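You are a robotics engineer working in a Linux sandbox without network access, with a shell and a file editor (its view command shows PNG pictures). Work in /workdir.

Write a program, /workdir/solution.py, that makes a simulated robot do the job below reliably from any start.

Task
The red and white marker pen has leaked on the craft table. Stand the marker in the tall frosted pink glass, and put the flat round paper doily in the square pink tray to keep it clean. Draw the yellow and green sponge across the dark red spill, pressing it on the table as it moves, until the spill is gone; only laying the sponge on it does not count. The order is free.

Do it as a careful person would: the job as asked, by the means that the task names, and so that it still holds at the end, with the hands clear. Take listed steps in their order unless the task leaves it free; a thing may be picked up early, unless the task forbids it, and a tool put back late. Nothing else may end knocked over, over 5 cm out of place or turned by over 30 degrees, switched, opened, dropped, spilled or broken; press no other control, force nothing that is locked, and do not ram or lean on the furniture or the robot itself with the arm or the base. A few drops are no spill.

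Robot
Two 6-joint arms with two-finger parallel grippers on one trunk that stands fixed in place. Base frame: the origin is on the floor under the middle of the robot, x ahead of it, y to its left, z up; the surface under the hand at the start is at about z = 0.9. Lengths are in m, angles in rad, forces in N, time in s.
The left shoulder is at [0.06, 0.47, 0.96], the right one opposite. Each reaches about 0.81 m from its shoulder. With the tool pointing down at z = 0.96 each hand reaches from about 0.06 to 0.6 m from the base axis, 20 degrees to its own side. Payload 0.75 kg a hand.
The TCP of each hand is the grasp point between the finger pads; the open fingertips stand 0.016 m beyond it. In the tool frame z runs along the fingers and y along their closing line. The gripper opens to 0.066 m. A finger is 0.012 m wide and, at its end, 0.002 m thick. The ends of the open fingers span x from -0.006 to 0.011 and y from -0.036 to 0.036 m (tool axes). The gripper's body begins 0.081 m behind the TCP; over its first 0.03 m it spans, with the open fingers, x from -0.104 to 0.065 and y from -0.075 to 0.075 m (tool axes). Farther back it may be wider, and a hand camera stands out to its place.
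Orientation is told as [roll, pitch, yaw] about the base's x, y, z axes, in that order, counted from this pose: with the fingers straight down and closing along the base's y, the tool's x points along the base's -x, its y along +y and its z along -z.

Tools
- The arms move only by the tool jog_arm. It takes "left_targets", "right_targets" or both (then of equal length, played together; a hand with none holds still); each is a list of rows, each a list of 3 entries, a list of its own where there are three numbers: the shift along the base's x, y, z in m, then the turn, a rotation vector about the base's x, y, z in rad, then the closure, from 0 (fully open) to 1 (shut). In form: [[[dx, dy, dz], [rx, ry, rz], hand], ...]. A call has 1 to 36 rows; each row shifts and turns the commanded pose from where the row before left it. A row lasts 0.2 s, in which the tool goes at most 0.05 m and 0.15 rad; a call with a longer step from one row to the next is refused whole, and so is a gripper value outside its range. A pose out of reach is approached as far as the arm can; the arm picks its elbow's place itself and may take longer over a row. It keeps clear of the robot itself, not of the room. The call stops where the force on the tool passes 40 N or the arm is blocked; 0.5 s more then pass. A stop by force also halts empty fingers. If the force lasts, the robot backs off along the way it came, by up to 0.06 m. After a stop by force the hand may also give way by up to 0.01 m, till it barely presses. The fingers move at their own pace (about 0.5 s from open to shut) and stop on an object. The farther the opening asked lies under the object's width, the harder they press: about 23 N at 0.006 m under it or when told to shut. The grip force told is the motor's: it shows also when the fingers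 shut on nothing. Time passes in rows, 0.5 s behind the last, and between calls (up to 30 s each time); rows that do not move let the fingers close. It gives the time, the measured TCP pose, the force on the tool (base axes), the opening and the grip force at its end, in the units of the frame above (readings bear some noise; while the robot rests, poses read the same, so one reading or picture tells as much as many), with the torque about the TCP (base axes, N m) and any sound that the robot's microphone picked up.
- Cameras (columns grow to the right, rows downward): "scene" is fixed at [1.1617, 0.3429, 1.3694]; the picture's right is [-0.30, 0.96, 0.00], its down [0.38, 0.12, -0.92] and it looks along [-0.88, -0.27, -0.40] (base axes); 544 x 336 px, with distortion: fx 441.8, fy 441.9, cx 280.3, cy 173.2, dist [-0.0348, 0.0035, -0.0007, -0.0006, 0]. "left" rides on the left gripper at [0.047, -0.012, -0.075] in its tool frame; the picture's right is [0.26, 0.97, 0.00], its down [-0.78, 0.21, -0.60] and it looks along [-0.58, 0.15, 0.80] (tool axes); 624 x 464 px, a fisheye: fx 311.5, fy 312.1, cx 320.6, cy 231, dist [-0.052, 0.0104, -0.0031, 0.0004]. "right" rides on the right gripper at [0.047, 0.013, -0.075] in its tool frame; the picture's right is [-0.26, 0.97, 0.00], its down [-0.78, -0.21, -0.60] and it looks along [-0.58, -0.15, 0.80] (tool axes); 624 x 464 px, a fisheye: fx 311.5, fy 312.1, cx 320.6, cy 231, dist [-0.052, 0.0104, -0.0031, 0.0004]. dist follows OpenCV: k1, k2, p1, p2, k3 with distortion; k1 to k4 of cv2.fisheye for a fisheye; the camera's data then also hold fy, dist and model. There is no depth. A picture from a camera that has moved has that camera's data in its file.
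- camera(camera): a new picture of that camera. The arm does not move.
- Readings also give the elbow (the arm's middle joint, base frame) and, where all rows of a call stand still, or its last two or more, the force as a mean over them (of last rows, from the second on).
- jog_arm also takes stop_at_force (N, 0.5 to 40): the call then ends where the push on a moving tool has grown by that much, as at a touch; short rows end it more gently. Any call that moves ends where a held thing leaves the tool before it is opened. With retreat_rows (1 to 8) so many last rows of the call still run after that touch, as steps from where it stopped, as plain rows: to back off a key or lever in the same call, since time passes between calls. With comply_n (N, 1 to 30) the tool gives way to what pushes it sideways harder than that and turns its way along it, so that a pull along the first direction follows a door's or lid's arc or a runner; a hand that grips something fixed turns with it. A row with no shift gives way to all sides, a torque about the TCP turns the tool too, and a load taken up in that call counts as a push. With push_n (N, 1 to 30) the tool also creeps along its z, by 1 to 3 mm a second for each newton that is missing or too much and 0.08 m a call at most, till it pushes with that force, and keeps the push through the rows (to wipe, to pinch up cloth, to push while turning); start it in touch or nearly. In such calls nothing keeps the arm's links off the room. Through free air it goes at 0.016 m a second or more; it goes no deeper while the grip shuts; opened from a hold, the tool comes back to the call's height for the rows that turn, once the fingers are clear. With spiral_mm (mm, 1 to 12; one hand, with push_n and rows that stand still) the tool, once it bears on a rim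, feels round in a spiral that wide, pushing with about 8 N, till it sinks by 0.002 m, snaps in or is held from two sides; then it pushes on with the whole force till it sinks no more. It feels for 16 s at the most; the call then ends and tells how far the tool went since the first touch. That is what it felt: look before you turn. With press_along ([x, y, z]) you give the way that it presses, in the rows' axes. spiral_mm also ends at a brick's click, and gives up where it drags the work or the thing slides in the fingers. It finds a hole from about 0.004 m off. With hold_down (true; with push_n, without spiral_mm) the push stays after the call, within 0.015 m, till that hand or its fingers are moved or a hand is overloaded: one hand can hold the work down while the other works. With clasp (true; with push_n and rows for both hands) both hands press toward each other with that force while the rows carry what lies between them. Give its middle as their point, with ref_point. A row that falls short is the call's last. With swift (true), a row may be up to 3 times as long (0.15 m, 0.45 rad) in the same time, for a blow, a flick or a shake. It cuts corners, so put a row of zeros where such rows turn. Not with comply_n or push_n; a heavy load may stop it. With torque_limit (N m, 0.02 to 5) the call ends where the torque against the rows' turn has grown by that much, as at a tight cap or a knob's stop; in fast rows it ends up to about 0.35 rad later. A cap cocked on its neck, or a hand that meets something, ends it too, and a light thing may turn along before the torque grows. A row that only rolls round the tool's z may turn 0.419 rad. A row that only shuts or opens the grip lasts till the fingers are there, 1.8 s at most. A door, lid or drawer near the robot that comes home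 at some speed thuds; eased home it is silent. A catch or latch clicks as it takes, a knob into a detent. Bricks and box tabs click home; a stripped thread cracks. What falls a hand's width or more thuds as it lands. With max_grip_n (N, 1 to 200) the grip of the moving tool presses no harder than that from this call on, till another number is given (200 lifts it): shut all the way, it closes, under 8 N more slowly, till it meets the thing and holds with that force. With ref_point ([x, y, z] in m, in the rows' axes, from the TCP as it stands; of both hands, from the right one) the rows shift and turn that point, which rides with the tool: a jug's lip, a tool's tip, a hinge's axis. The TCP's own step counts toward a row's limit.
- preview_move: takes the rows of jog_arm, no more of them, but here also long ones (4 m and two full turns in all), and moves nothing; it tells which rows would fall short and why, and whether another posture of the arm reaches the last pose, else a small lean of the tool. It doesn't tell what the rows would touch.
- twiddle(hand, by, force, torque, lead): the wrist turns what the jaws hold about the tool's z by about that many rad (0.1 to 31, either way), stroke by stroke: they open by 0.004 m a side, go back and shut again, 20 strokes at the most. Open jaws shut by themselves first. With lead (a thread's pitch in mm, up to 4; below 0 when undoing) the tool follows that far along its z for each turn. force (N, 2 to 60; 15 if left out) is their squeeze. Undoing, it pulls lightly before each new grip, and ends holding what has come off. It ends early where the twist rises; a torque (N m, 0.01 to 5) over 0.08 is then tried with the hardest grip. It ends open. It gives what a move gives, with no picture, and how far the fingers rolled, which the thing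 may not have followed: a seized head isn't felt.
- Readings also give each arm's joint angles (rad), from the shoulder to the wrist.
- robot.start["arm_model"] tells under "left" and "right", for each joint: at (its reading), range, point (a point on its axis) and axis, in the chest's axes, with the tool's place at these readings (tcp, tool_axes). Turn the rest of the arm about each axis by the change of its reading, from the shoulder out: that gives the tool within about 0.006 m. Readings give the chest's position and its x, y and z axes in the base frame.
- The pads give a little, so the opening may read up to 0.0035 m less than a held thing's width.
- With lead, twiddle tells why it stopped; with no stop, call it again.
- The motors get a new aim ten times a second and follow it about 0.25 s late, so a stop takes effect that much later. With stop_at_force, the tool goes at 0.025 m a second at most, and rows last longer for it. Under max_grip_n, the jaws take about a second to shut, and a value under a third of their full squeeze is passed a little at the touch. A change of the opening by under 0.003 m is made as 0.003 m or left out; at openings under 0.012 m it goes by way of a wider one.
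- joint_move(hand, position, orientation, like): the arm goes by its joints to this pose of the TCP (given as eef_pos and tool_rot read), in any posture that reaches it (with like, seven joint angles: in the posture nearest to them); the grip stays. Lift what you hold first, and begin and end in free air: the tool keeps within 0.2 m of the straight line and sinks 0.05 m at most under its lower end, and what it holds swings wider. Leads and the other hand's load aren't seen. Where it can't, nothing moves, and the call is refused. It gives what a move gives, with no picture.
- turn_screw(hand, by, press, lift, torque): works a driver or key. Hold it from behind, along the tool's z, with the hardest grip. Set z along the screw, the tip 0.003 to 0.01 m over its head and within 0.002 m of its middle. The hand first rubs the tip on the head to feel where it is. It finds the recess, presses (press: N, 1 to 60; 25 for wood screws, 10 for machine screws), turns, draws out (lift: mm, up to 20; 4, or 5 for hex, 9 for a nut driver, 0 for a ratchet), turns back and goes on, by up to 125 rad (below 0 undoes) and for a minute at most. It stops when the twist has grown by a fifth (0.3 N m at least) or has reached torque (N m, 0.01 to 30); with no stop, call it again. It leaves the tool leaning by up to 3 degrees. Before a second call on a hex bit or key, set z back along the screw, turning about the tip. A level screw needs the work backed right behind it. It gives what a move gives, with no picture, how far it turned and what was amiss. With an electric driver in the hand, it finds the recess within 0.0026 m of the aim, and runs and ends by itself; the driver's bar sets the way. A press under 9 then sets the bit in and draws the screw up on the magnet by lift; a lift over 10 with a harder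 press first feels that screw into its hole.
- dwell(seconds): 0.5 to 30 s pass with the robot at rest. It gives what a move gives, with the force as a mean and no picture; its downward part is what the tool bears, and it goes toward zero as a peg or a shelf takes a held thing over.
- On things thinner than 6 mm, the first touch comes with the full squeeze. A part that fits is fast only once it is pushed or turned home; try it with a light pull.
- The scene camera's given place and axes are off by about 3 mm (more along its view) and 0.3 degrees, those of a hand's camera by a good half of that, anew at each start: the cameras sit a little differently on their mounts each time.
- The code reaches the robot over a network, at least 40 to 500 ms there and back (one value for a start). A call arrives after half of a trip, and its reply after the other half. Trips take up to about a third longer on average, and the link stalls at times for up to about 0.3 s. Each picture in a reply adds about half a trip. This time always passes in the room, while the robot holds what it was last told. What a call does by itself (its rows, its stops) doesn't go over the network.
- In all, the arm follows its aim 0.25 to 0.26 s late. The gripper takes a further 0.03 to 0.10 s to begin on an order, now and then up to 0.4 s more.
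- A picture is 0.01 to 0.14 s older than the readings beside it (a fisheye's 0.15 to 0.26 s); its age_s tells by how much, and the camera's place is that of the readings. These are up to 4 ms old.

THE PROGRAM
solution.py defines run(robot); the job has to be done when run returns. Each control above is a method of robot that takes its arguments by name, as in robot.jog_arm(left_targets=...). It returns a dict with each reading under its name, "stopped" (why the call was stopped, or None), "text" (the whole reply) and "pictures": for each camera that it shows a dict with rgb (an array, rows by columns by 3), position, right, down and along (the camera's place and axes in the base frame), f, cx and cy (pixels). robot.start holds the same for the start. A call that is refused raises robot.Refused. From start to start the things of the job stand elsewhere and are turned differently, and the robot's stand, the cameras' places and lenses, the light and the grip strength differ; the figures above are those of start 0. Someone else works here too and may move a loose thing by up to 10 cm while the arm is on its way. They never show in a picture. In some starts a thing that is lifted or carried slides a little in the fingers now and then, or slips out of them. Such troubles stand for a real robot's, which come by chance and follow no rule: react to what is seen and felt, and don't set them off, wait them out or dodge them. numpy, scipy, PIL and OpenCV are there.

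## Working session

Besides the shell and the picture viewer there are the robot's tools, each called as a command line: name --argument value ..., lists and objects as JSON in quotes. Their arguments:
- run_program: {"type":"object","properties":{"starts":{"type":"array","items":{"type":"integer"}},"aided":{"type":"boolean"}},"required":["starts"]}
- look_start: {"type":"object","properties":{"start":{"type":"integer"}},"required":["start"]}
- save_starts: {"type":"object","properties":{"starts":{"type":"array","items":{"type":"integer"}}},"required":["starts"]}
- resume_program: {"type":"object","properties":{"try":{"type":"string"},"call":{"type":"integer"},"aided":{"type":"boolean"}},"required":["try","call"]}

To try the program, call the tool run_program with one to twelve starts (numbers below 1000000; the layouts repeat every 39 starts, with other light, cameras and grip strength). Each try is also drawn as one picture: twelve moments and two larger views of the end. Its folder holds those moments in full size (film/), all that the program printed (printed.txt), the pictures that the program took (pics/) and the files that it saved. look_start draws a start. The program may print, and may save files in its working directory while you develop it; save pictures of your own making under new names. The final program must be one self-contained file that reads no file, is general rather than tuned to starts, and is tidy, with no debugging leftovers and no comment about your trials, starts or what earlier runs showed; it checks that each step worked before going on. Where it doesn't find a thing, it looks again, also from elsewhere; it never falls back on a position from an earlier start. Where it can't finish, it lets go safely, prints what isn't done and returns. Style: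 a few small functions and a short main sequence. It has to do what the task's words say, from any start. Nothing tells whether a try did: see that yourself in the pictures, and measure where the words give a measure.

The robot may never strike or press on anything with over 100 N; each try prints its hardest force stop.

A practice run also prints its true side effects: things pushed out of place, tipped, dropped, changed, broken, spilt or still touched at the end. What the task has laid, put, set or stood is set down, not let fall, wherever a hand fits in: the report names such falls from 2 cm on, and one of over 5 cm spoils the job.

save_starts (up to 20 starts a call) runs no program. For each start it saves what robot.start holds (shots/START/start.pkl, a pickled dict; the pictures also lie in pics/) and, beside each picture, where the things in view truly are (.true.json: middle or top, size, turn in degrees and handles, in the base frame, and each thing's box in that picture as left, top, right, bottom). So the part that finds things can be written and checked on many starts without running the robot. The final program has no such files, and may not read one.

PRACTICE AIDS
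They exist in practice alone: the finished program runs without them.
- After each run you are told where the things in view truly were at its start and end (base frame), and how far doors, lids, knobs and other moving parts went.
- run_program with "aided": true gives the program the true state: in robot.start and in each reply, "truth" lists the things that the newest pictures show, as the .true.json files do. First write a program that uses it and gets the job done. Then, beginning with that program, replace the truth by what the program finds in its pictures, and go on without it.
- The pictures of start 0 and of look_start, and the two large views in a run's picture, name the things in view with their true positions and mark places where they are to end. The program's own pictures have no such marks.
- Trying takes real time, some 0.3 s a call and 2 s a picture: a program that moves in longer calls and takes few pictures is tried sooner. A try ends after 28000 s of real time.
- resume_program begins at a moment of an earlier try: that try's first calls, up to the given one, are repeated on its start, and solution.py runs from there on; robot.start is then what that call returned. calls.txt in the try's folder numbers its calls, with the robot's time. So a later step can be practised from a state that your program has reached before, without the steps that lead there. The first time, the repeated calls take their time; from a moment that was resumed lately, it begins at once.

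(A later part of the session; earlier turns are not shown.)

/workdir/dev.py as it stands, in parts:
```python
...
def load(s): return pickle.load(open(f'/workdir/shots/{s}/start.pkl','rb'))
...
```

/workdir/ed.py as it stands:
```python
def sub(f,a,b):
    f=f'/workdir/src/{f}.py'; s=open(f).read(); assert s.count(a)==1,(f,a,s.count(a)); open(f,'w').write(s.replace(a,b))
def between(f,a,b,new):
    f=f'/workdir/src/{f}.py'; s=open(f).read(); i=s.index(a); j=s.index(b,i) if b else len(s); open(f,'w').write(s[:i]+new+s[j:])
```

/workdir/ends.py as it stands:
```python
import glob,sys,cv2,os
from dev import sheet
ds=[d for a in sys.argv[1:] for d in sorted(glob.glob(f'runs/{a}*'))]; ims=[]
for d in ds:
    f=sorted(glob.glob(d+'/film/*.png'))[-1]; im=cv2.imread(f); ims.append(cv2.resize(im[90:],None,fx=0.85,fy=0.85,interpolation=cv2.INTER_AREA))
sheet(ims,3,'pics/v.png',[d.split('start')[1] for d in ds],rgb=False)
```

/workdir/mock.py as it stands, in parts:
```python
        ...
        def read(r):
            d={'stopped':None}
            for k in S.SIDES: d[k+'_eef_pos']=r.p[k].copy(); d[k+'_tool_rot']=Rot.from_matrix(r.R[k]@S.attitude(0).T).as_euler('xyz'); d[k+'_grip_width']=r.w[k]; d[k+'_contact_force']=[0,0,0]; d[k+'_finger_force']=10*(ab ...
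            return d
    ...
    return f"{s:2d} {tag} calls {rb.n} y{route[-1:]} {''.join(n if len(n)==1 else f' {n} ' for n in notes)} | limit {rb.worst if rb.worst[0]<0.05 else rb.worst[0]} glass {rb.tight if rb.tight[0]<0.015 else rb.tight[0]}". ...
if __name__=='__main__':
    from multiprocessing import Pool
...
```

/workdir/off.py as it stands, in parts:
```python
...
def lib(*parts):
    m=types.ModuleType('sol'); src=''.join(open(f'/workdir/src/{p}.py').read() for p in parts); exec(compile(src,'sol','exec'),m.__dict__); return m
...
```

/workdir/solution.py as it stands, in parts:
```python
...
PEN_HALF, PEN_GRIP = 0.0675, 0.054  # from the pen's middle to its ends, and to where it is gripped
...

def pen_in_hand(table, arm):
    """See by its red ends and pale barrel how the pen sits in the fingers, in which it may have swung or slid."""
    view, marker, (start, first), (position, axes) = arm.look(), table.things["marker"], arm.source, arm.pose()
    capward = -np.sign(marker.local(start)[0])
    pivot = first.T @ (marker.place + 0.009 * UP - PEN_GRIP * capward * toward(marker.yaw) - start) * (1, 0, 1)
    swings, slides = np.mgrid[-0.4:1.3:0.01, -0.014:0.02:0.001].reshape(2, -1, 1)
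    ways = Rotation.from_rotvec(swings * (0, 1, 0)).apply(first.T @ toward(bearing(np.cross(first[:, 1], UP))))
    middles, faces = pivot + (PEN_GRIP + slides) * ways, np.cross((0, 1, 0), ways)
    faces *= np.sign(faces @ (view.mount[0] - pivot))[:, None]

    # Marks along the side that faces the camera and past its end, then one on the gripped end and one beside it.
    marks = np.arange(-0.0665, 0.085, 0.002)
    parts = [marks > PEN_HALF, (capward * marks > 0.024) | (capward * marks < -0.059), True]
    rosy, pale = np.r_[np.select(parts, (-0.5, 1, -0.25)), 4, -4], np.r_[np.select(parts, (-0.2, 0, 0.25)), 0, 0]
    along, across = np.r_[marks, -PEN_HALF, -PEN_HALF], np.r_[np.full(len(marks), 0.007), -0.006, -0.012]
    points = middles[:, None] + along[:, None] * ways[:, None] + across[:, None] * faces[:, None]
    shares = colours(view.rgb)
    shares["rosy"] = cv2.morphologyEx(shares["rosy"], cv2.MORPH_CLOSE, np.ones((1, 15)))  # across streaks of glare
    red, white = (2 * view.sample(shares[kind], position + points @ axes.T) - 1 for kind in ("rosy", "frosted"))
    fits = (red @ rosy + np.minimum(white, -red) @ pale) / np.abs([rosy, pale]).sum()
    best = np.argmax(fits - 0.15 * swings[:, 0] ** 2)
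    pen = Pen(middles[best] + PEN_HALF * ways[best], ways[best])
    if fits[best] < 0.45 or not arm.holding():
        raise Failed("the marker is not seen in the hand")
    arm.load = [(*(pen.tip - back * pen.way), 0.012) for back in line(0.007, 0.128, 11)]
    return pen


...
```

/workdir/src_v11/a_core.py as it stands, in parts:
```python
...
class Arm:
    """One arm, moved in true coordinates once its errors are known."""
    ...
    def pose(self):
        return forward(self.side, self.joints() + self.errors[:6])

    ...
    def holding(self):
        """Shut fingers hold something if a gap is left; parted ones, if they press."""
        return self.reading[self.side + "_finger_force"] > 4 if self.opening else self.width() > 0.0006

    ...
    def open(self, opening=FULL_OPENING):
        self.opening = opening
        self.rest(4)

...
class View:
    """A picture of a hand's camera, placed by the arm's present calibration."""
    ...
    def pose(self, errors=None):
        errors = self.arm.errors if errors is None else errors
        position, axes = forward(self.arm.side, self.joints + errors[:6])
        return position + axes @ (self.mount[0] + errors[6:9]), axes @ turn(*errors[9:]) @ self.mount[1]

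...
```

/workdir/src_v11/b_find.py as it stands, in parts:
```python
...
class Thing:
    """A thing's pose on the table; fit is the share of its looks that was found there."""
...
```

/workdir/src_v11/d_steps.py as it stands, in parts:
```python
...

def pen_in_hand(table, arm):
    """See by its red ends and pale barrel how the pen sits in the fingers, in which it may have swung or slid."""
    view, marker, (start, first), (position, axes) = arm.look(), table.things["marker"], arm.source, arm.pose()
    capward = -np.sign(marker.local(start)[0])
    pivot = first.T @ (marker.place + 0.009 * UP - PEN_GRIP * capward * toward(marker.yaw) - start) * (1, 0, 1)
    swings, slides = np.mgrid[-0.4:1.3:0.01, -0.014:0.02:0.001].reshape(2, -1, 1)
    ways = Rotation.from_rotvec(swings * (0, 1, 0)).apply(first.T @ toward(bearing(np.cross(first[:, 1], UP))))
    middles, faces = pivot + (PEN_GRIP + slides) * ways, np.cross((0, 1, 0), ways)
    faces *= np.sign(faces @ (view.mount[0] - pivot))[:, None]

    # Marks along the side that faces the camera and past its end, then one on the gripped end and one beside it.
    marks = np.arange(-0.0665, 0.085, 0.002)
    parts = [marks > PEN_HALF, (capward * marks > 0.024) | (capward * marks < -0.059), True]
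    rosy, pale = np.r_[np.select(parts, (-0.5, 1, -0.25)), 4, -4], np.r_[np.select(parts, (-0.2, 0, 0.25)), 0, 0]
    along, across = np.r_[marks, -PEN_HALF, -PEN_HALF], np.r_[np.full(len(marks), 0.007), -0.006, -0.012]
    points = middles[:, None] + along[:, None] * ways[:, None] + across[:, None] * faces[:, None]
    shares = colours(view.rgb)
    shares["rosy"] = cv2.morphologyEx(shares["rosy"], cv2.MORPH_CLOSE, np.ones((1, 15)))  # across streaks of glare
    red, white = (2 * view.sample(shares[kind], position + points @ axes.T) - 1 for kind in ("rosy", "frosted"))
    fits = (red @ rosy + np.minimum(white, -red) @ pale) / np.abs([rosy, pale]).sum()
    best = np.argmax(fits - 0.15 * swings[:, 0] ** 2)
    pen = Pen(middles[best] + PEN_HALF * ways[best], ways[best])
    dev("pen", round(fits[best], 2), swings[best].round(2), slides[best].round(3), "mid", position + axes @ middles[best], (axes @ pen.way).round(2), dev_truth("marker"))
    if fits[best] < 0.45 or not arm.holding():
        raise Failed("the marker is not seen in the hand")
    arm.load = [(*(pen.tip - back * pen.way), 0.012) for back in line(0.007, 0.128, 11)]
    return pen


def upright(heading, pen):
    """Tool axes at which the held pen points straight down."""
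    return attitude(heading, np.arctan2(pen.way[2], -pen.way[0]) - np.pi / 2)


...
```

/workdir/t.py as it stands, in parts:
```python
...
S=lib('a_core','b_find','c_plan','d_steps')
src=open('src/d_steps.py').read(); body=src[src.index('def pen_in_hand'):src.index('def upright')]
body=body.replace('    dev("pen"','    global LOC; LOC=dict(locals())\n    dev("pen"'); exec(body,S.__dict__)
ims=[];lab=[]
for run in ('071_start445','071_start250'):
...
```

View /workdir/pics/v.png

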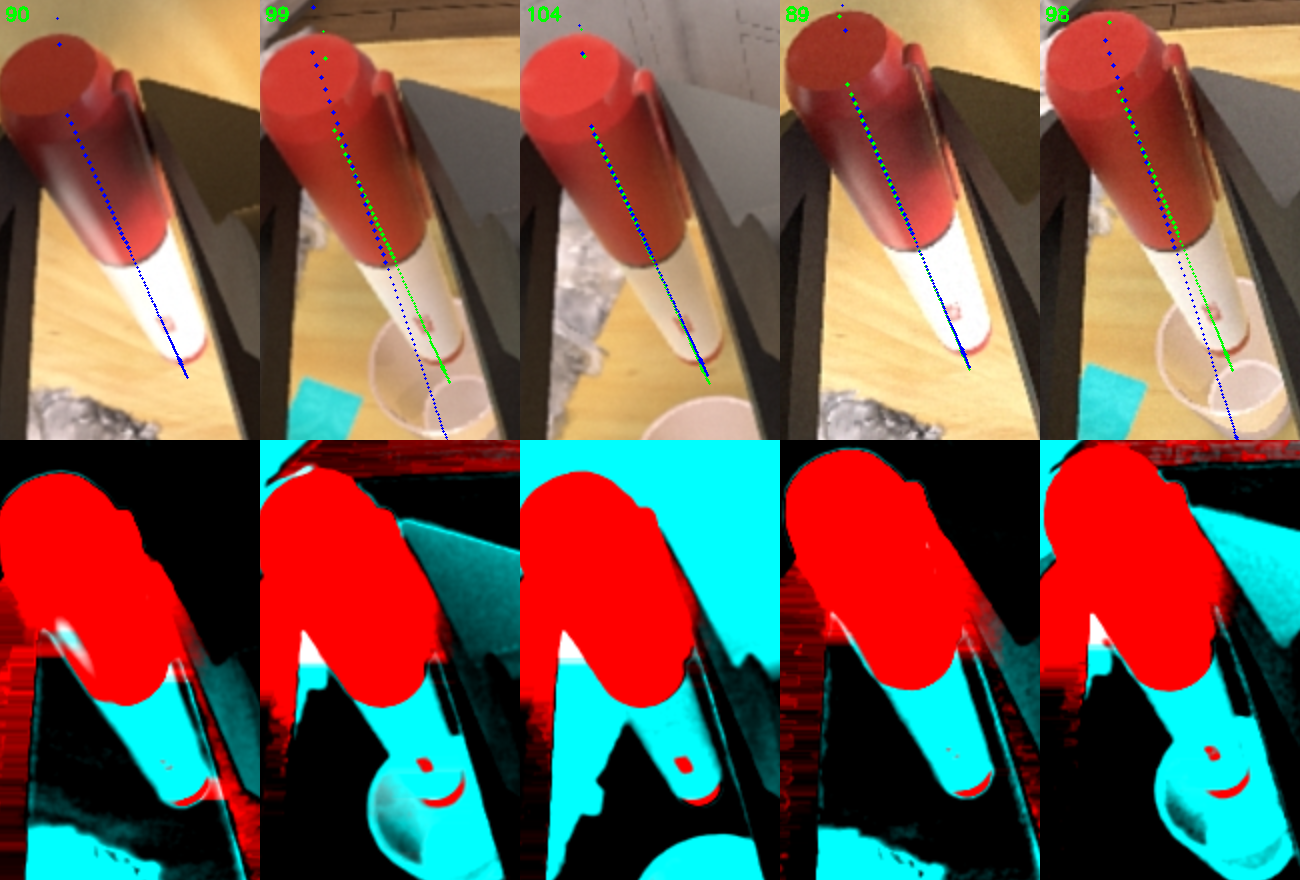

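```bash
cd /workdir; cat > pen3.py <<'P'
from off import *
from multiprocessing import Pool
def cases(run):
    S=lib('a_core','b_find','c_plan','d_steps'); ns=[]; n=0
    for l in open(f'runs/{run}/moves.txt'):
        if l[0].isdigit(): n=int(l.split()[0])
        elif '# pen' in l: ns.append(n)
    L=pickle.load(open(f'runs/{run}/log.pkl','rb')); out=[]; src=None; k=0
    fs=sorted((f for f in glob.glob(f"runs/{run}/pics/*.png") if not os.path.basename(f).startswith("000")),key=lambda f:int(os.path.basename(f).split("_")[0]))
    for e,f in zip(L,fs):
        if e['n'] not in ns or not e.get('things') or not len(e.get('load',[])) or 'right' not in f: continue
        arm=S.Arm(R,'right'); arm.reading=e['reading']; arm.errors=e['errors'][1]; arm.opening=0
        m=S.Thing('marker',e['things']['marker'][1],e['things']['marker'][2]); load=np.array(e['load'])
        if abs(load[0,3]-0.009)<1e-6: first=arm.pose()[1]; src=(m.place+0.009*S.UP-first@load[5,:3],first); k=0
        if src is None or not arm.holding(): continue
        t=e['truth'].get('marker pen'); p,A=arm.pose()
        out.append(dict(run=run,n=e['n'],k=k,file=f,pic=e['pic'],reading=e['reading'],errors=e['errors'][1],m=e['things']['marker'],src=src,true=A.T@(t['centre']-p) if t else None)); k+=1
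    return out
if __name__=='__main__':
    runs=[f.split('/')[1] for f in sorted(glob.glob('runs/0[3-9]*/moves.txt')) if '# pen' in open(f).read()]
    res=[r for rs in Pool(2).map(cases,runs) for r in rs]; pickle.dump(res,open('pens.pkl','wb')); print(len(res))
P
python3 pen3.py; cat > pen4.py <<'P'
from off import *
from multiprocessing import Pool
C=pickle.load(open('pens.pkl','rb'))
S=lib('a_core','b_find','c_plan','d_steps')
src=open('src/d_steps.py').read(); body=src[src.index('def pen_in_hand'):src.index('def upright')]
exec(body.replace('    dev("pen"','    global LOC; LOC=dict(locals())\n    dev("pen"'),S.__dict__); S.dev=lambda *a:0; S.dev_truth=lambda n:''
def one(c):
    arm=S.Arm(R,'right'); arm.reading=c['reading']; arm.errors=c['errors']; arm.opening=0; arm.source=c['src']
    pic=dict(c['pic']); pic['rgb']=cv2.imread(c['file'])[...,::-1]; S.View.unhidden=lambda s:None; v=S.View(arm,pic); arm.look=lambda:v
    try: S.pen_in_hand(types.SimpleNamespace(things={'marker':S.Thing(*c['m'])}),arm)
    except S.Failed: pass
    D=S.LOC
    return {k:D[k] for k in('capward','best','marks')}|{k:D[k].astype(np.float16) for k in('red','white')}|{k:D[k].astype(np.float32) for k in('middles','ways','swings','slides','fits')}
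if __name__=='__main__':
    res=Pool(2).map(one,C); pickle.dump(res,open('pens2.pkl','wb'))
    prev=None
    for c,r in zip(C,res):
        b=r['best']; sw,sl=r['swings'][b,0],r['slides'][b,0]
        if c['k']==0: t0=c['true']; m0=r['middles'][b]
        if abs(sw)>0.055 or abs(sl)>0.0045: print(c['run'][:3],c['run'][9:],c['n'],c['k'],int(r['capward']),f"{r['fits'][b]:.2f} sw {sw:.2f} sl {sl*1000:.0f}",'' if t0 is None else ((c['true']-r['middles'][b])[[0,2]]*1000).round())
P
time python3 pen4.py
```

```text
183
039 73 80 0 1 0.86 sw 0.00 sl 5 [ 5. -4.]
045 100 115 0 1 0.94 sw 0.01 sl 6 [ 3. -4.]
045 107 120 0 1 0.86 sw -0.11 sl -2 [3. 6.]
045 107 129 1 1 0.76 sw 0.07 sl -5 [-6.  2.]
045 107 136 2 1 0.82 sw 0.07 sl -1 [-4. -1.]
045 107 141 3 1 0.81 sw 0.07 sl 1 [-3. -2.]
045 110 85 1 1 0.86 sw 0.07 sl 0 [1. 3.]
045 110 90 2 1 0.88 sw 0.06 sl 0 [2. 3.]
045 117 136 1 1 0.89 sw 0.09 sl -1 [5. 5.]
045 117 141 2 1 0.90 sw 0.10 sl -1 [5. 5.]
046 119 89 0 -1 0.92 sw 0.15 sl -1 [ 5. -3.]
046 119 98 1 -1 0.83 sw 0.16 sl -3 [ 2. -2.]
046 124 77 0 1 0.52 sw -0.28 sl 3 [ 9. 13.]
049 137 91 0 -1 0.91 sw 0.00 sl 5 [15. -7.]
049 150 90 1 1 0.78 sw 0.10 sl 5 [1. 2.]
049 150 95 2 1 0.74 sw 0.09 sl 5 [2. 3.]
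053 229 92 1 1 0.76 sw 0.00 sl 6 [ 1. -1.]
053 256 116 1 1 0.65 sw 0.15 sl 10 [12. -6.]
055 311 91 0 -1 0.81 sw -0.06 sl 2 [6. 2.]
059 320 92 1 1 0.79 sw 0.06 sl 3 
059 320 97 2 1 0.80 sw 0.06 sl 4 
059 346 138 1 1 0.89 sw 0.04 sl 6 
059 346 146 2 1 0.89 sw 0.04 sl 5 
059 349 80 0 1 0.96 sw 0.06 sl 4 
059 349 89 1 1 0.88 sw 0.07 sl 3 
068 788 97 1 -1 0.79 sw -0.29 sl -3 [ 6. 19.]
068 801 92 0 -1 0.81 sw -0.06 sl 3 [4. 2.]
068 814 92 1 1 0.77 sw 0.06 sl -1 [-2.  1.]
068 814 100 2 1 0.87 sw 0.07 sl 3 [ 1. -2.]
068 815 98 1 -1 0.79 sw -0.26 sl -2 [ 7. 10.]
068 817 80 0 1 0.96 sw 0.00 sl 5 [ 2. -0.]
071 250 98 1 -1 0.78 sw -0.27 sl -4 [2. 8.]
071 445 99 1 -1 0.79 sw -0.30 sl -8 [-1.  8.]
071 445 108 3 -1 0.76 sw -0.24 sl -4 [2. 5.]
real	0m11.762s
user	0m19.425s
sys	0m2.789s
```

```bash
cd /workdir; cat > pen5.py <<'P'
import pickle,numpy as np
C=pickle.load(open('pens.pkl','rb')); Rs=pickle.load(open('pens2.pkl','rb'))
def score(r,tail=1,barrel=-0.25,label=None,neg=0.0,pale_w=0.25,past=-0.2):
    marks=r['marks']; cm=r['capward']*marks; red=r['red'].astype(np.float32); white=r['white'].astype(np.float32)
    parts=[marks>0.0675,cm>0.024,cm<-0.059]
    lab=(cm>label[0])&(cm<label[1]) if label else np.zeros(len(marks),bool)
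    rosy=np.r_[np.select(parts+[lab],(-0.5,1,tail,0),barrel),4,-4]; pale=np.r_[np.select(parts+[lab],(past,0,0,0),pale_w),0,0]
    fits=(red@rosy+np.minimum(white,-red)@pale)/np.abs([rosy,pale]).sum(); sw=r['swings'][:,0]
    return fits,fits-0.15*sw**2+neg*np.minimum(sw,0)
def ev(name,**k):
    marg=[];ch=[];jumps=[];low=[]
    for c,r in zip(C,Rs):
        fits,s=score(r,**k); b=s.argmax(); sw=r['swings'][:,0]; sl=r['slides'][:,0]; o=r['best']
        tips=r['middles']+0.0675*r['ways']
        marg.append((s[b]-s[np.abs(sw-sw[b])>0.15].max(),int(r['capward']),c['k']>0)); low.append(fits[b])
        if abs(sw[b]-sw[o])>0.045 or abs(sl[b]-sl[o])>0.0035: ch.append(f"{c['run'][9:]}/{c['n']}:{sw[o]:.2f},{sl[o]*1000:.0f}>{sw[b]:.2f},{sl[b]*1000:.0f}")
        if c['k']: jumps.append(np.linalg.norm(tips[b]-last))
        last=tips[b]
    m=np.array(marg); j=np.array(jumps)
    print(name,'| margins cap-grip later',np.percentile(m[(m[:,1]<0)&(m[:,2]>0),0],[0,10,50]).round(3),'tail-grip',np.percentile(m[m[:,1]>0,0],[0,10,50]).round(3),'jumps>4,8,15mm',[(j>x).sum().item() for x in(0.004,0.008,0.015)],'lowfit',np.sort(low)[:3].round(2)); print('    ',*ch)
# where the label shows
prof=np.mean([r['red'][r['best']][:-2].astype(float) for r in Rs if r['capward']<0 and abs(r['swings'][r['best'],0])<0.05],axis=0)
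print([(round(-m*1000),round(p,1)) for m,p in zip(Rs[0]['marks'].tolist(),prof.tolist()) if m>-0.03 and p>-0.95])
ev('base'); ev('neg.5',neg=0.5); ev('neg1',neg=1.0); ev('tail2',tail=2); ev('tail2 neg.5',tail=2,neg=0.5); ev('label neg.5',label=(-0.04,-0.015),neg=0.5); ev('label tail2 neg.5',label=(-0.04,-0.015),neg=0.5,tail=2)
P
python3 pen5.py
```

```text
[(28, 1.0), (26, 1.0), (24, 1.0), (22, 1.0), (20, 0.7), (18, -0.4), (16, -0.9), (-16, -0.7), (-18, -0.4), (-20, -0.3), (-22, -0.3), (-24, -0.4), (-26, -0.4), (-28, -0.6), (-30, -0.9), (-54, -0.8), (-56, -0.5), (-58, 0.0), (-60, 0.7), (-62, 0.9), (-64, 0.9), (-66, 0.6), (-68, -0.1), (-70, -0.7), (-72, -0.9), (-74, -0.9), (-76, -0.9), (-78, -0.9), (-80, -0.9), (-82, -0.9)]
base | margins cap-grip later [0.    0.011 0.067] tail-grip [0.156 0.452 0.617] jumps>4,8,15mm [30, 17, 12] lowfit [0.52 0.65 0.68]
    
neg.5 | margins cap-grip later [0.056 0.08  0.139] tail-grip [0.119 0.468 0.615] jumps>4,8,15mm [21, 8, 3] lowfit [0.52 0.65 0.68]
     788/97:-0.29,-3>0.02,-1 801/92:-0.06,3>0.01,3 815/98:-0.26,-2>0.01,-1 818/83:-0.05,1>0.00,1 250/98:-0.27,-4>0.00,-3 445/99:-0.30,-8>0.01,-3 445/108:-0.24,-4>0.01,-3
neg1 | margins cap-grip later [0.056 0.08  0.15 ] tail-grip [0.007 0.468 0.614] jumps>4,8,15mm [17, 7, 2] lowfit [0.25 0.65 0.67]
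     124/77:-0.28,3>0.00,4 311/91:-0.06,2>0.00,2 788/97:-0.29,-3>0.02,-1 801/92:-0.06,3>0.01,3 815/98:-0.26,-2>0.01,-1 818/83:-0.05,1>0.00,1 250/98:-0.27,-4>0.00,-3 445/99:-0.30,-8>0.01,-3 445/108:-0.24,-4>0.01,-3
tail2 | margins cap-grip later [0.079 0.111 0.17 ] tail-grip [0.238 0.47  0.581] jumps>4,8,15mm [22, 8, 3] lowfit [0.55 0.66 0.69]
     256/116:0.15,10>0.05,-1 788/97:-0.29,-3>0.02,-1 815/98:-0.26,-2>0.01,-1 250/98:-0.27,-4>0.00,-3 445/99:-0.30,-8>0.01,-3 445/108:-0.24,-4>0.01,-3
tail2 neg.5 | margins cap-grip later [0.102 0.18  0.242] tail-grip [0.102 0.466 0.583] jumps>4,8,15mm [21, 8, 2] lowfit [0.55 0.66 0.68]
     256/116:0.15,10>0.05,-1 788/97:-0.29,-3>0.02,-1 801/92:-0.06,3>0.12,1 815/98:-0.26,-2>0.01,-1 818/83:-0.05,1>0.00,1 250/98:-0.27,-4>0.00,-3 445/99:-0.30,-8>0.01,-3 445/108:-0.24,-4>0.01,-3
label neg.5 | margins cap-grip later [0.112 0.13  0.163] tail-grip [0.148 0.479 0.68 ] jumps>4,8,15mm [20, 7, 2] lowfit [0.46 0.69 0.7 ]
     256/116:0.15,10>0.05,0 788/97:-0.29,-3>0.02,-1 815/98:-0.26,-2>0.01,-1 250/98:-0.27,-4>0.00,-3 445/99:-0.30,-8>0.01,-3 445/108:-0.24,-4>0.01,-3
label tail2 neg.5 | margins cap-grip later [0.126 0.244 0.288] tail-grip [0.128 0.478 0.639] jumps>4,8,15mm [20, 8, 2] lowfit [0.5  0.64 0.66]
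     256/116:0.15,10>0.05,0 788/97:-0.29,-3>0.02,-1 801/92:-0.06,3>0.12,1 815/98:-0.26,-2>0.01,-1 818/83:-0.05,1>0.00,1 250/98:-0.27,-4>0.00,-3 445/99:-0.30,-8>0.01,-3 445/108:-0.24,-4>0.01,-3
```

```bash
cd /workdir; sed -i '/^print(\[(round/d; /^ev(/d' pen5.py; cat >> pen5.py <<'P'
lab=(-0.034,-0.012)
ev('label',label=lab); ev('label neg.3',label=lab,neg=0.3); ev('label tail1.5',label=lab,tail=1.5); ev('label tail1.5 neg.3',label=lab,neg=0.3,tail=1.5); ev('label tail2',label=lab,tail=2)
P
python3 pen5.py
```

```text
label | margins cap-grip later [0.032 0.053 0.084] tail-grip [0.281 0.488 0.694] jumps>4,8,15mm [21, 8, 2] lowfit [0.47 0.69 0.7 ]
     256/116:0.15,10>0.05,-1 788/97:-0.29,-3>0.02,-1 815/98:-0.26,-2>0.01,-1 250/98:-0.27,-4>0.00,-3 445/99:-0.30,-8>0.01,-3 445/108:-0.24,-4>0.01,-3
label neg.3 | margins cap-grip later [0.088 0.103 0.137] tail-grip [0.202 0.494 0.688] jumps>4,8,15mm [21, 7, 2] lowfit [0.47 0.69 0.7 ]
     256/116:0.15,10>0.05,-1 788/97:-0.29,-3>0.02,-1 815/98:-0.26,-2>0.01,-1 250/98:-0.27,-4>0.00,-3 445/99:-0.30,-8>0.01,-3 445/108:-0.24,-4>0.01,-3
label tail1.5 | margins cap-grip later [0.093 0.115 0.148] tail-grip [0.27  0.483 0.671] jumps>4,8,15mm [22, 8, 2] lowfit [0.49 0.7  0.71]
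     256/116:0.15,10>0.05,-1 788/97:-0.29,-3>0.02,-1 815/98:-0.26,-2>0.01,-1 250/98:-0.27,-4>0.00,-3 445/99:-0.30,-8>0.01,-3 445/108:-0.24,-4>0.01,-3
label tail1.5 neg.3 | margins cap-grip later [0.131 0.163 0.196] tail-grip [0.191 0.488 0.668] jumps>4,8,15mm [22, 7, 2] lowfit [0.49 0.7  0.71]
     256/116:0.15,10>0.05,-1 788/97:-0.29,-3>0.02,-1 815/98:-0.26,-2>0.01,-1 250/98:-0.27,-4>0.00,-3 445/99:-0.30,-8>0.01,-3 445/108:-0.24,-4>0.01,-3
label tail2 | margins cap-grip later [0.135 0.169 0.204] tail-grip [0.261 0.478 0.648] jumps>4,8,15mm [21, 8, 2] lowfit [0.5  0.67 0.67]
     256/116:0.15,10>0.05,-1 788/97:-0.29,-3>0.02,-1 815/98:-0.26,-2>0.01,-1 250/98:-0.27,-4>0.00,-3 445/99:-0.30,-8>0.01,-3 445/108:-0.24,-4>0.01,-3
```

```bash
cd /workdir; python3 - <<'P'
from ed import *
sub('d_steps','''def pen_in_hand(table, arm):''','''def pen_marks(capward):
    """Places along and across a held pen, with how much red and how much pale count for it at each.

    They run along the side that faces the camera and past its end; then one is on the gripped end and one beside it.
    """
    marks = np.arange(-0.0665, 0.085, 0.002)
    past, cap, tail = marks > PEN_HALF, capward * marks > 0.024, capward * marks < -0.059
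    parts = [past, cap, tail, np.abs(capward * marks + 0.023) < 0.011]  # the last is the lettering on the barrel
    return (np.r_[marks, -PEN_HALF, -PEN_HALF], np.r_[np.full(len(marks), 0.007), -0.006, -0.012],
            np.r_[np.select(parts, (-0.5, 1, 2, 0), -0.25), 4, -4],
            np.r_[np.select(parts, (-0.2, 0, 0, 0), 0.25), 0, 0])


def pen_in_hand(table, arm):''')
sub('d_steps','''
    # Marks along the side that faces the camera and past its end, then one on the gripped end and one beside it.
    marks = np.arange(-0.0665, 0.085, 0.002)
    parts = [marks > PEN_HALF, (capward * marks > 0.024) | (capward * marks < -0.059), True]
    rosy, pale = np.r_[np.select(parts, (-0.5, 1, -0.25)), 4, -4], np.r_[np.select(parts, (-0.2, 0, 0.25)), 0, 0]
    along, across = np.r_[marks, -PEN_HALF, -PEN_HALF], np.r_[np.full(len(marks), 0.007), -0.006, -0.012]
''','''    along, across, rosy, pale = pen_marks(capward)
''')
P
sed -i "s/for k in('capward','best','marks')/for k in('capward','best')/; s/pickle.dump(res,open('pens2.pkl','wb'))/pass/; s/if abs(sw)>0.055 or abs(sl)>0.0045/if abs(sw)>0.085 or abs(sl)>0.0065 or r['fits'][b]<0.68/" pen4.py; python3 pen4.py; ./final.sh; cp solution.py final_v5.py; cp -r src src_v12; md5sum solution.py
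```

```text
045 107 120 0 1 0.84 sw -0.11 sl -2 [3. 6.]
045 117 136 1 1 0.89 sw 0.09 sl -1 [5. 5.]
045 117 141 2 1 0.90 sw 0.10 sl -1 [5. 5.]
046 119 89 0 -1 0.88 sw 0.15 sl -1 [ 5. -3.]
046 119 98 1 -1 0.85 sw 0.15 sl -5 [ 1. -1.]
046 124 77 0 1 0.50 sw -0.28 sl 3 [ 9. 13.]
049 150 90 1 1 0.87 sw 0.09 sl 5 [2. 3.]
049 150 95 2 1 0.85 sw 0.09 sl 5 [2. 3.]
055 311 91 0 -1 0.67 sw -0.06 sl 2 [6. 2.]
059 350 83 0 -1 0.67 sw -0.04 sl 2 
068 801 92 0 -1 0.67 sw -0.08 sl 2 [3. 4.]
068 818 83 0 -1 0.67 sw -0.05 sl 1 [6. 1.]
1337 lines
big match 27
a818d968c2680c6794b7e22d1fdecb94  solution.py
```

run_program --starts '[448,449,450,451,452,453,454,455,456,457,458,459]'

```text
start 448: the program ran to its end; ended at 432 s after 327 calls; force stops 0; side effects: none; picture: runs/072_start448/film.png
truly, at the start (base frame, m): marker pen middle [0.461, -0.363, 0.909], turned 31.0 degrees; pink tumbler top [0.348, -0.347, 0.909], turned -115.0 degrees; flat paper doily middle [0.43, 0.05, 0.9], its own corners [[0.479, 0.119, 0.9], [0.36, 0.099, 0.9], [0.381, -0.02, 0.9], [0.5, 0.001, 0.9]], 100% lying open; doily tray middle [0.533, 0.328, 0.911], turned -163.0 degrees; sponge middle [0.382, -0.181, 0.916]; frosted glass middle [0.348, -0.347, 0.958], turned -115.0 degrees
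truly, at the end (base frame, m): marker pen middle [0.343, -0.349, 0.976], turned -39.0 degrees; pink tumbler top [0.348, -0.347, 0.909], turned -115.0 degrees; flat paper doily middle [0.518, 0.317, 0.905], its own corners [[0.505, 0.401, 0.904], [0.434, 0.304, 0.909], [0.531, 0.233, 0.906], [0.602, 0.33, 0.904]], 100% lying open; doily tray middle [0.522, 0.32, 0.911], turned -162.0 degrees; sponge middle [0.38, -0.178, 0.916]; frosted glass middle [0.348, -0.347, 0.958], turned -115.0 degrees

start 449: the program ran to its end; ended at 490 s after 377 calls; force stops 0; side effects: none; picture: runs/072_start449/film.png
truly, at the start (base frame, m): marker pen middle [0.347, -0.327, 0.909], turned -160.0 degrees; pink tumbler top [0.349, -0.431, 0.909], turned -85.0 degrees; flat paper doily middle [0.38, -0.001, 0.9], its own corners [[0.429, 0.069, 0.9], [0.31, 0.048, 0.9], [0.331, -0.07, 0.9], [0.449, -0.05, 0.9]], 100% lying open; doily tray middle [0.372, 0.114, 0.911], turned 53.0 degrees; sponge middle [0.275, -0.206, 0.916]; frosted glass middle [0.349, -0.431, 0.958], turned -85.0 degrees; hanging ribbon middle [0.582, -0.507, 0.921], its own corners [[0.48, -0.442, 0.9], [0.504, -0.412, 0.9], [0.532, -0.547, 0.9], [0.495, -0.538, 0.9]], 54% lying open
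truly, at the end (base frame, m): marker pen middle [0.349, -0.432, 0.976], turned -51.0 degrees; pink tumbler top [0.349, -0.431, 0.909], turned -85.0 degrees; flat paper doily middle [0.37, 0.105, 0.905], its own corners [[0.403, 0.183, 0.904], [0.292, 0.138, 0.907], [0.337, 0.027, 0.905], [0.448, 0.072, 0.904]], 100% lying open; doily tray middle [0.375, 0.112, 0.911], turned 54.0 degrees; sponge middle [0.28, -0.208, 0.916]; frosted glass middle [0.349, -0.431, 0.958], turned -85.0 degrees; hanging ribbon middle [0.582, -0.507, 0.921], its own corners [[0.48, -0.442, 0.9], [0.504, -0.412, 0.9], [0.532, -0.547, 0.9], [0.495, -0.538, 0.9]], 54% lying open

start 450: the program ran to its end; ended at 521 s after 386 calls; force stops 0; side effects: none; picture: runs/072_start450/film.png
truly, at the start (base frame, m): marker pen middle [0.302, -0.25, 0.909], turned 151.0 degrees; pink tumbler top [0.418, -0.267, 0.909], turned 66.0 degrees; flat paper doily middle [0.38, 0.1, 0.9], its own corners [[0.428, 0.17, 0.9], [0.31, 0.148, 0.9], [0.332, 0.03, 0.9], [0.45, 0.051, 0.9]], 100% lying open; doily tray middle [0.355, 0.183, 0.911], turned 15.0 degrees; sponge middle [0.271, -0.085, 0.916]; frosted glass middle [0.418, -0.267, 0.958], turned 66.0 degrees; hanging ribbon middle [0.582, -0.407, 0.921], its own corners [[0.481, -0.342, 0.9], [0.504, -0.312, 0.9], [0.532, -0.447, 0.9], [0.496, -0.438, 0.9]], 54% lying open
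truly, at the end (base frame, m): marker pen middle [0.414, -0.272, 0.976], turned -39.0 degrees; pink tumbler top [0.418, -0.267, 0.909], turned 66.0 degrees; flat paper doily middle [0.341, 0.18, 0.904], its own corners [[0.369, 0.26, 0.904], [0.261, 0.207, 0.905], [0.314, 0.099, 0.904], [0.422, 0.152, 0.904]], 100% lying open; doily tray middle [0.344, 0.182, 0.911], turned 14.0 degrees; sponge middle [0.273, -0.087, 0.916]; frosted glass middle [0.418, -0.267, 0.958], turned 66.0 degrees; hanging ribbon middle [0.582, -0.407, 0.921], its own corners [[0.481, -0.342, 0.9], [0.504, -0.312, 0.9], [0.532, -0.447, 0.9], [0.496, -0.438, 0.9]], 54% lying open

start 451: the program ran to its end; ended at 474 s after 358 calls; force stops 0; side effects: none; picture: runs/072_start451/film.png
truly, at the start (base frame, m): marker pen middle [0.5, -0.227, 0.909], turned 42.0 degrees; pink tumbler top [0.39, -0.337, 0.909], turned -122.0 degrees; flat paper doily middle [0.43, 0.05, 0.9], its own corners [[0.479, 0.12, 0.9], [0.36, 0.099, 0.9], [0.381, -0.02, 0.9], [0.5, 0.001, 0.9]], 100% lying open; doily tray middle [0.395, 0.335, 0.911], turned -8.0 degrees; sponge middle [0.303, -0.229, 0.916]; frosted glass middle [0.39, -0.337, 0.958], turned -122.0 degrees
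truly, at the end (base frame, m): marker pen middle [0.394, -0.34, 0.976], turned 124.0 degrees; pink tumbler top [0.39, -0.337, 0.909], turned -122.0 degrees; flat paper doily middle [0.395, 0.333, 0.904], its own corners [[0.388, 0.417, 0.904], [0.31, 0.326, 0.904], [0.401, 0.248, 0.904], [0.479, 0.339, 0.904]], 100% lying open; doily tray middle [0.395, 0.335, 0.911], turned -8.0 degrees; sponge middle [0.314, -0.223, 0.916]; frosted glass middle [0.39, -0.337, 0.958], turned -122.0 degrees; hanging ribbon middle [0.632, -0.457, 0.921], its own corners [[0.531, -0.392, 0.9], [0.554, -0.362, 0.9], [0.582, -0.497, 0.9], [0.546, -0.488, 0.9]], 54% lying open

start 452: the program ran to its end; ended at 426 s after 319 calls; force stops 0; side effects: none; picture: runs/072_start452/film.png
truly, at the start (base frame, m): marker pen middle [0.395, -0.332, 0.909], turned -131.0 degrees; pink tumbler top [0.254, -0.414, 0.909], turned -89.0 degrees; flat paper doily middle [0.38, 0.0, 0.9], its own corners [[0.429, 0.069, 0.9], [0.31, 0.049, 0.9], [0.331, -0.07, 0.9], [0.45, -0.049, 0.9]], 100% lying open; doily tray middle [0.356, 0.194, 0.911], turned 7.0 degrees; sponge middle [0.307, -0.139, 0.916]; frosted glass middle [0.254, -0.414, 0.958], turned -89.0 degrees; hanging ribbon middle [0.582, -0.507, 0.921], its own corners [[0.48, -0.442, 0.9], [0.504, -0.412, 0.9], [0.532, -0.547, 0.9], [0.495, -0.538, 0.9]], 54% lying open
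truly, at the end (base frame, m): marker pen middle [0.261, -0.415, 0.976], turned 121.0 degrees; pink tumbler top [0.254, -0.414, 0.909], turned -89.0 degrees; flat paper doily middle [0.352, 0.191, 0.904], its own corners [[0.379, 0.271, 0.904], [0.272, 0.217, 0.904], [0.326, 0.11, 0.904], [0.433, 0.164, 0.904]], 100% lying open; doily tray middle [0.352, 0.194, 0.911], turned 7.0 degrees; sponge middle [0.311, -0.141, 0.916]; frosted glass middle [0.254, -0.414, 0.958], turned -89.0 degrees; hanging ribbon middle [0.582, -0.507, 0.921], its own corners [[0.48, -0.442, 0.9], [0.504, -0.412, 0.9], [0.532, -0.547, 0.9], [0.495, -0.538, 0.9]], 54% lying open
Could not stand the marker in the glass: the marker is no longer under the fingers

start 453: the program ran to its end; ended at 674 s after 408 calls; force stops 0; side effects: none; picture: runs/072_start453/film.png
truly, at the start (base frame, m): marker pen middle [0.4, -0.256, 0.909], turned -4.0 degrees; pink tumbler top [0.361, -0.371, 0.909], turned 31.0 degrees; flat paper doily middle [0.38, -0.001, 0.9], its own corners [[0.428, 0.069, 0.9], [0.31, 0.046, 0.9], [0.333, -0.072, 0.9], [0.451, -0.049, 0.9]], 100% lying open; doily tray middle [0.478, 0.135, 0.911], turned -8.0 degrees; sponge middle [0.337, -0.145, 0.916]; frosted glass middle [0.361, -0.371, 0.958], turned 31.0 degrees; hanging ribbon middle [0.582, -0.507, 0.921], its own corners [[0.48, -0.442, 0.9], [0.504, -0.412, 0.9], [0.532, -0.547, 0.9], [0.495, -0.538, 0.9]], 54% lying open
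truly, at the end (base frame, m): marker pen middle [0.357, -0.373, 0.976], turned -37.0 degrees; pink tumbler top [0.361, -0.371, 0.909], turned 31.0 degrees; flat paper doily middle [0.463, 0.13, 0.904], its own corners [[0.479, 0.213, 0.904], [0.379, 0.147, 0.905], [0.446, 0.047, 0.904], [0.546, 0.113, 0.904]], 100% lying open; doily tray middle [0.459, 0.13, 0.911], turned -7.0 degrees; sponge middle [0.337, -0.144, 0.916]; frosted glass middle [0.361, -0.371, 0.958], turned 31.0 degrees; hanging ribbon middle [0.582, -0.507, 0.921], its own corners [[0.48, -0.442, 0.9], [0.504, -0.412, 0.9], [0.532, -0.547, 0.9], [0.495, -0.538, 0.9]], 54% lying open

start 454: the program ran to its end; ended at 379 s after 276 calls; force stops 0; side effects: none; picture: runs/072_start454/film.png
truly, at the start (base frame, m): marker pen middle [0.47, -0.225, 0.909], turned 17.0 degrees; pink tumbler top [0.273, -0.321, 0.909], turned -174.0 degrees; flat paper doily middle [0.38, 0.1, 0.9], its own corners [[0.429, 0.17, 0.9], [0.31, 0.149, 0.9], [0.331, 0.03, 0.9], [0.45, 0.051, 0.9]], 100% lying open; doily tray middle [0.499, 0.343, 0.911], turned -117.0 degrees; sponge middle [0.288, -0.044, 0.916]; frosted glass middle [0.273, -0.321, 0.958], turned -174.0 degrees; hanging ribbon middle [0.582, -0.407, 0.921], its own corners [[0.481, -0.342, 0.9], [0.504, -0.312, 0.9], [0.532, -0.447, 0.9], [0.496, -0.438, 0.9]], 54% lying open
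truly, at the end (base frame, m): marker pen middle [0.271, -0.328, 0.976], turned -21.0 degrees; pink tumbler top [0.273, -0.321, 0.909], turned -174.0 degrees; flat paper doily middle [0.491, 0.319, 0.904], its own corners [[0.479, 0.403, 0.904], [0.407, 0.306, 0.904], [0.504, 0.235, 0.904], [0.575, 0.331, 0.904]], 100% lying open; doily tray middle [0.487, 0.333, 0.911], turned -118.0 degrees; sponge middle [0.284, -0.036, 0.916]; frosted glass middle [0.273, -0.321, 0.958], turned -174.0 degrees; hanging ribbon middle [0.582, -0.407, 0.921], its own corners [[0.481, -0.342, 0.9], [0.504, -0.312, 0.9], [0.532, -0.447, 0.9], [0.496, -0.438, 0.9]], 54% lying open

start 455: the program ran to its end; ended at 477 s after 310 calls; force stops 0; side effects: none; picture: runs/072_start455/film.png
truly, at the start (base frame, m): marker pen middle [0.44, -0.294, 0.909], turned -148.0 degrees; pink tumbler top [0.276, -0.32, 0.909], turned -42.0 degrees; flat paper doily middle [0.38, 0.05, 0.9], its own corners [[0.429, 0.119, 0.9], [0.31, 0.099, 0.9], [0.331, -0.02, 0.9], [0.45, 0.001, 0.9]], 100% lying open; doily tray middle [0.5, 0.237, 0.911], turned -36.0 degrees; sponge middle [0.288, -0.128, 0.916]; frosted glass middle [0.276, -0.32, 0.958], turned -42.0 degrees; hanging ribbon middle [0.582, -0.457, 0.921], its own corners [[0.48, -0.392, 0.9], [0.504, -0.362, 0.9], [0.532, -0.497, 0.9], [0.495, -0.488, 0.9]], 54% lying open
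truly, at the end (base frame, m): marker pen middle [0.278, -0.32, 0.976], turned -18.0 degrees; pink tumbler top [0.276, -0.32, 0.909], turned -42.0 degrees; flat paper doily middle [0.486, 0.225, 0.904], its own corners [[0.488, 0.31, 0.904], [0.401, 0.227, 0.904], [0.484, 0.14, 0.904], [0.571, 0.223, 0.904]], 100% lying open; doily tray middle [0.479, 0.225, 0.911], turned -36.0 degrees; sponge middle [0.287, -0.128, 0.916]; frosted glass middle [0.276, -0.32, 0.958], turned -42.0 degrees; hanging ribbon middle [0.582, -0.457, 0.921], its own corners [[0.48, -0.392, 0.9], [0.504, -0.362, 0.9], [0.532, -0.497, 0.9], [0.495, -0.488, 0.9]], 54% lying open

start 456: the program ran to its end; ended at 367 s after 275 calls; force stops 0; side effects: none; picture: runs/072_start456/film.png
truly, at the start (base frame, m): marker pen middle [0.507, -0.227, 0.909], turned -170.0 degrees; pink tumbler top [0.414, -0.471, 0.909], turned 150.0 degrees; flat paper doily middle [0.38, 0.05, 0.9], its own corners [[0.429, 0.119, 0.9], [0.31, 0.099, 0.9], [0.331, -0.02, 0.9], [0.45, 0.001, 0.9]], 100% lying open; doily tray middle [0.439, 0.259, 0.911], turned 76.0 degrees; sponge middle [0.288, -0.173, 0.916]; frosted glass middle [0.414, -0.471, 0.958], turned 150.0 degrees; hanging ribbon middle [0.582, -0.457, 0.921], its own corners [[0.48, -0.392, 0.9], [0.504, -0.362, 0.9], [0.532, -0.497, 0.9], [0.495, -0.488, 0.9]], 54% lying open
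truly, at the end (base frame, m): marker pen middle [0.407, -0.475, 0.976], turned -64.0 degrees; pink tumbler top [0.414, -0.471, 0.909], turned 150.0 degrees; flat paper doily middle [0.436, 0.256, 0.904], its own corners [[0.442, 0.34, 0.904], [0.352, 0.262, 0.904], [0.43, 0.171, 0.904], [0.521, 0.25, 0.904]], 100% lying open; doily tray middle [0.439, 0.259, 0.911], turned 76.0 degrees; sponge middle [0.288, -0.17, 0.916]; frosted glass middle [0.414, -0.471, 0.958], turned 150.0 degrees; hanging ribbon middle [0.582, -0.457, 0.921], its own corners [[0.48, -0.392, 0.9], [0.504, -0.362, 0.9], [0.532, -0.497, 0.9], [0.495, -0.488, 0.9]], 54% lying open

start 457: the program ran to its end; ended at 589 s after 393 calls; force stops 0; side effects: none; picture: runs/072_start457/film.png
truly, at the start (base frame, m): marker pen middle [0.352, 0.013, 0.909], turned 127.0 degrees; pink tumbler top [0.364, -0.227, 0.909], turned -168.0 degrees; flat paper doily middle [0.38, 0.3, 0.9], its own corners [[0.428, 0.37, 0.9], [0.31, 0.348, 0.9], [0.332, 0.23, 0.9], [0.45, 0.251, 0.9]], 100% lying open; doily tray middle [0.412, 0.425, 0.911], turned 162.0 degrees; sponge middle [0.304, 0.162, 0.916]; frosted glass middle [0.364, -0.227, 0.958], turned -168.0 degrees; hanging ribbon middle [0.582, -0.207, 0.921], its own corners [[0.48, -0.142, 0.9], [0.504, -0.112, 0.9], [0.532, -0.247, 0.9], [0.496, -0.238, 0.9]], 54% lying open
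truly, at the end (base frame, m): marker pen middle [0.361, -0.228, 0.976], turned 146.0 degrees; pink tumbler top [0.364, -0.227, 0.909], turned -168.0 degrees; flat paper doily middle [0.41, 0.415, 0.904], its own corners [[0.392, 0.498, 0.904], [0.327, 0.397, 0.905], [0.428, 0.332, 0.904], [0.493, 0.433, 0.904]], 100% lying open; doily tray middle [0.412, 0.42, 0.911], turned 162.0 degrees; sponge middle [0.306, 0.164, 0.916]; frosted glass middle [0.364, -0.227, 0.958], turned -168.0 degrees
Could not stand the marker in the glass: the right arm stopped in row 1 (right hand): the held thing left the tool; the commanded pose is now the measured one

start 458: the program ran to its end; ended at 456 s after 260 calls; force stops 0; side effects: none; picture: runs/072_start458/film.png
truly, at the start (base frame, m): marker pen middle [0.436, -0.182, 0.909], turned 92.0 degrees; pink tumbler top [0.361, -0.31, 0.909], turned 33.0 degrees; flat paper doily middle [0.43, 0.05, 0.9], its own corners [[0.479, 0.12, 0.9], [0.36, 0.099, 0.9], [0.381, -0.02, 0.9], [0.5, 0.001, 0.9]], 100% lying open; doily tray middle [0.455, 0.311, 0.911], turned 24.0 degrees; sponge middle [0.323, -0.159, 0.916]; frosted glass middle [0.361, -0.31, 0.958], turned 33.0 degrees
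truly, at the end (base frame, m): marker pen middle [0.354, -0.314, 0.976], turned -26.0 degrees; pink tumbler top [0.361, -0.31, 0.909], turned 33.0 degrees; flat paper doily middle [0.446, 0.304, 0.904], its own corners [[0.44, 0.389, 0.904], [0.361, 0.298, 0.904], [0.452, 0.219, 0.904], [0.531, 0.31, 0.904]], 100% lying open; doily tray middle [0.448, 0.308, 0.911], turned 24.0 degrees; sponge middle [0.329, -0.159, 0.916]; frosted glass middle [0.361, -0.31, 0.958], turned 33.0 degrees

start 459: the program ran to its end; ended at 614 s after 424 calls; force stops 0; side effects: none; picture: runs/072_start459/film.png
truly, at the start (base frame, m): marker pen middle [0.555, -0.201, 0.909], turned 18.0 degrees; pink tumbler top [0.365, -0.378, 0.909], turned 123.0 degrees; flat paper doily middle [0.431, 0.049, 0.9], its own corners [[0.479, 0.119, 0.9], [0.361, 0.098, 0.9], [0.382, -0.02, 0.9], [0.5, 0.001, 0.9]], 100% lying open; doily tray middle [0.44, 0.136, 0.911], turned 56.0 degrees; sponge middle [0.389, -0.08, 0.916]; frosted glass middle [0.365, -0.378, 0.958], turned 123.0 degrees
truly, at the end (base frame, m): marker pen middle [0.36, -0.381, 0.976], turned -56.0 degrees; pink tumbler top [0.365, -0.378, 0.909], turned 123.0 degrees; flat paper doily middle [0.432, 0.127, 0.904], its own corners [[0.454, 0.209, 0.904], [0.35, 0.149, 0.904], [0.41, 0.045, 0.904], [0.514, 0.105, 0.904]], 100% lying open; doily tray middle [0.433, 0.13, 0.911], turned 55.0 degrees; sponge middle [0.393, -0.078, 0.916]; frosted glass middle [0.365, -0.378, 0.958], turned 123.0 degrees; hanging ribbon middle [0.632, -0.457, 0.921], its own corners [[0.53, -0.392, 0.9], [0.554, -0.362, 0.9], [0.582, -0.497, 0.9], [0.545, -0.488, 0.9]], 54% lying open
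Could not put the doily in the tray: the tray is no longer under the fingers
```

```bash
cd /workdir; sed -i 's/fx=0.85,fy=0.85/fx=0.75,fy=0.75/' ends.py; rm -f pics/v.png; python3 ends.py 072
```

```text
(no output)
```

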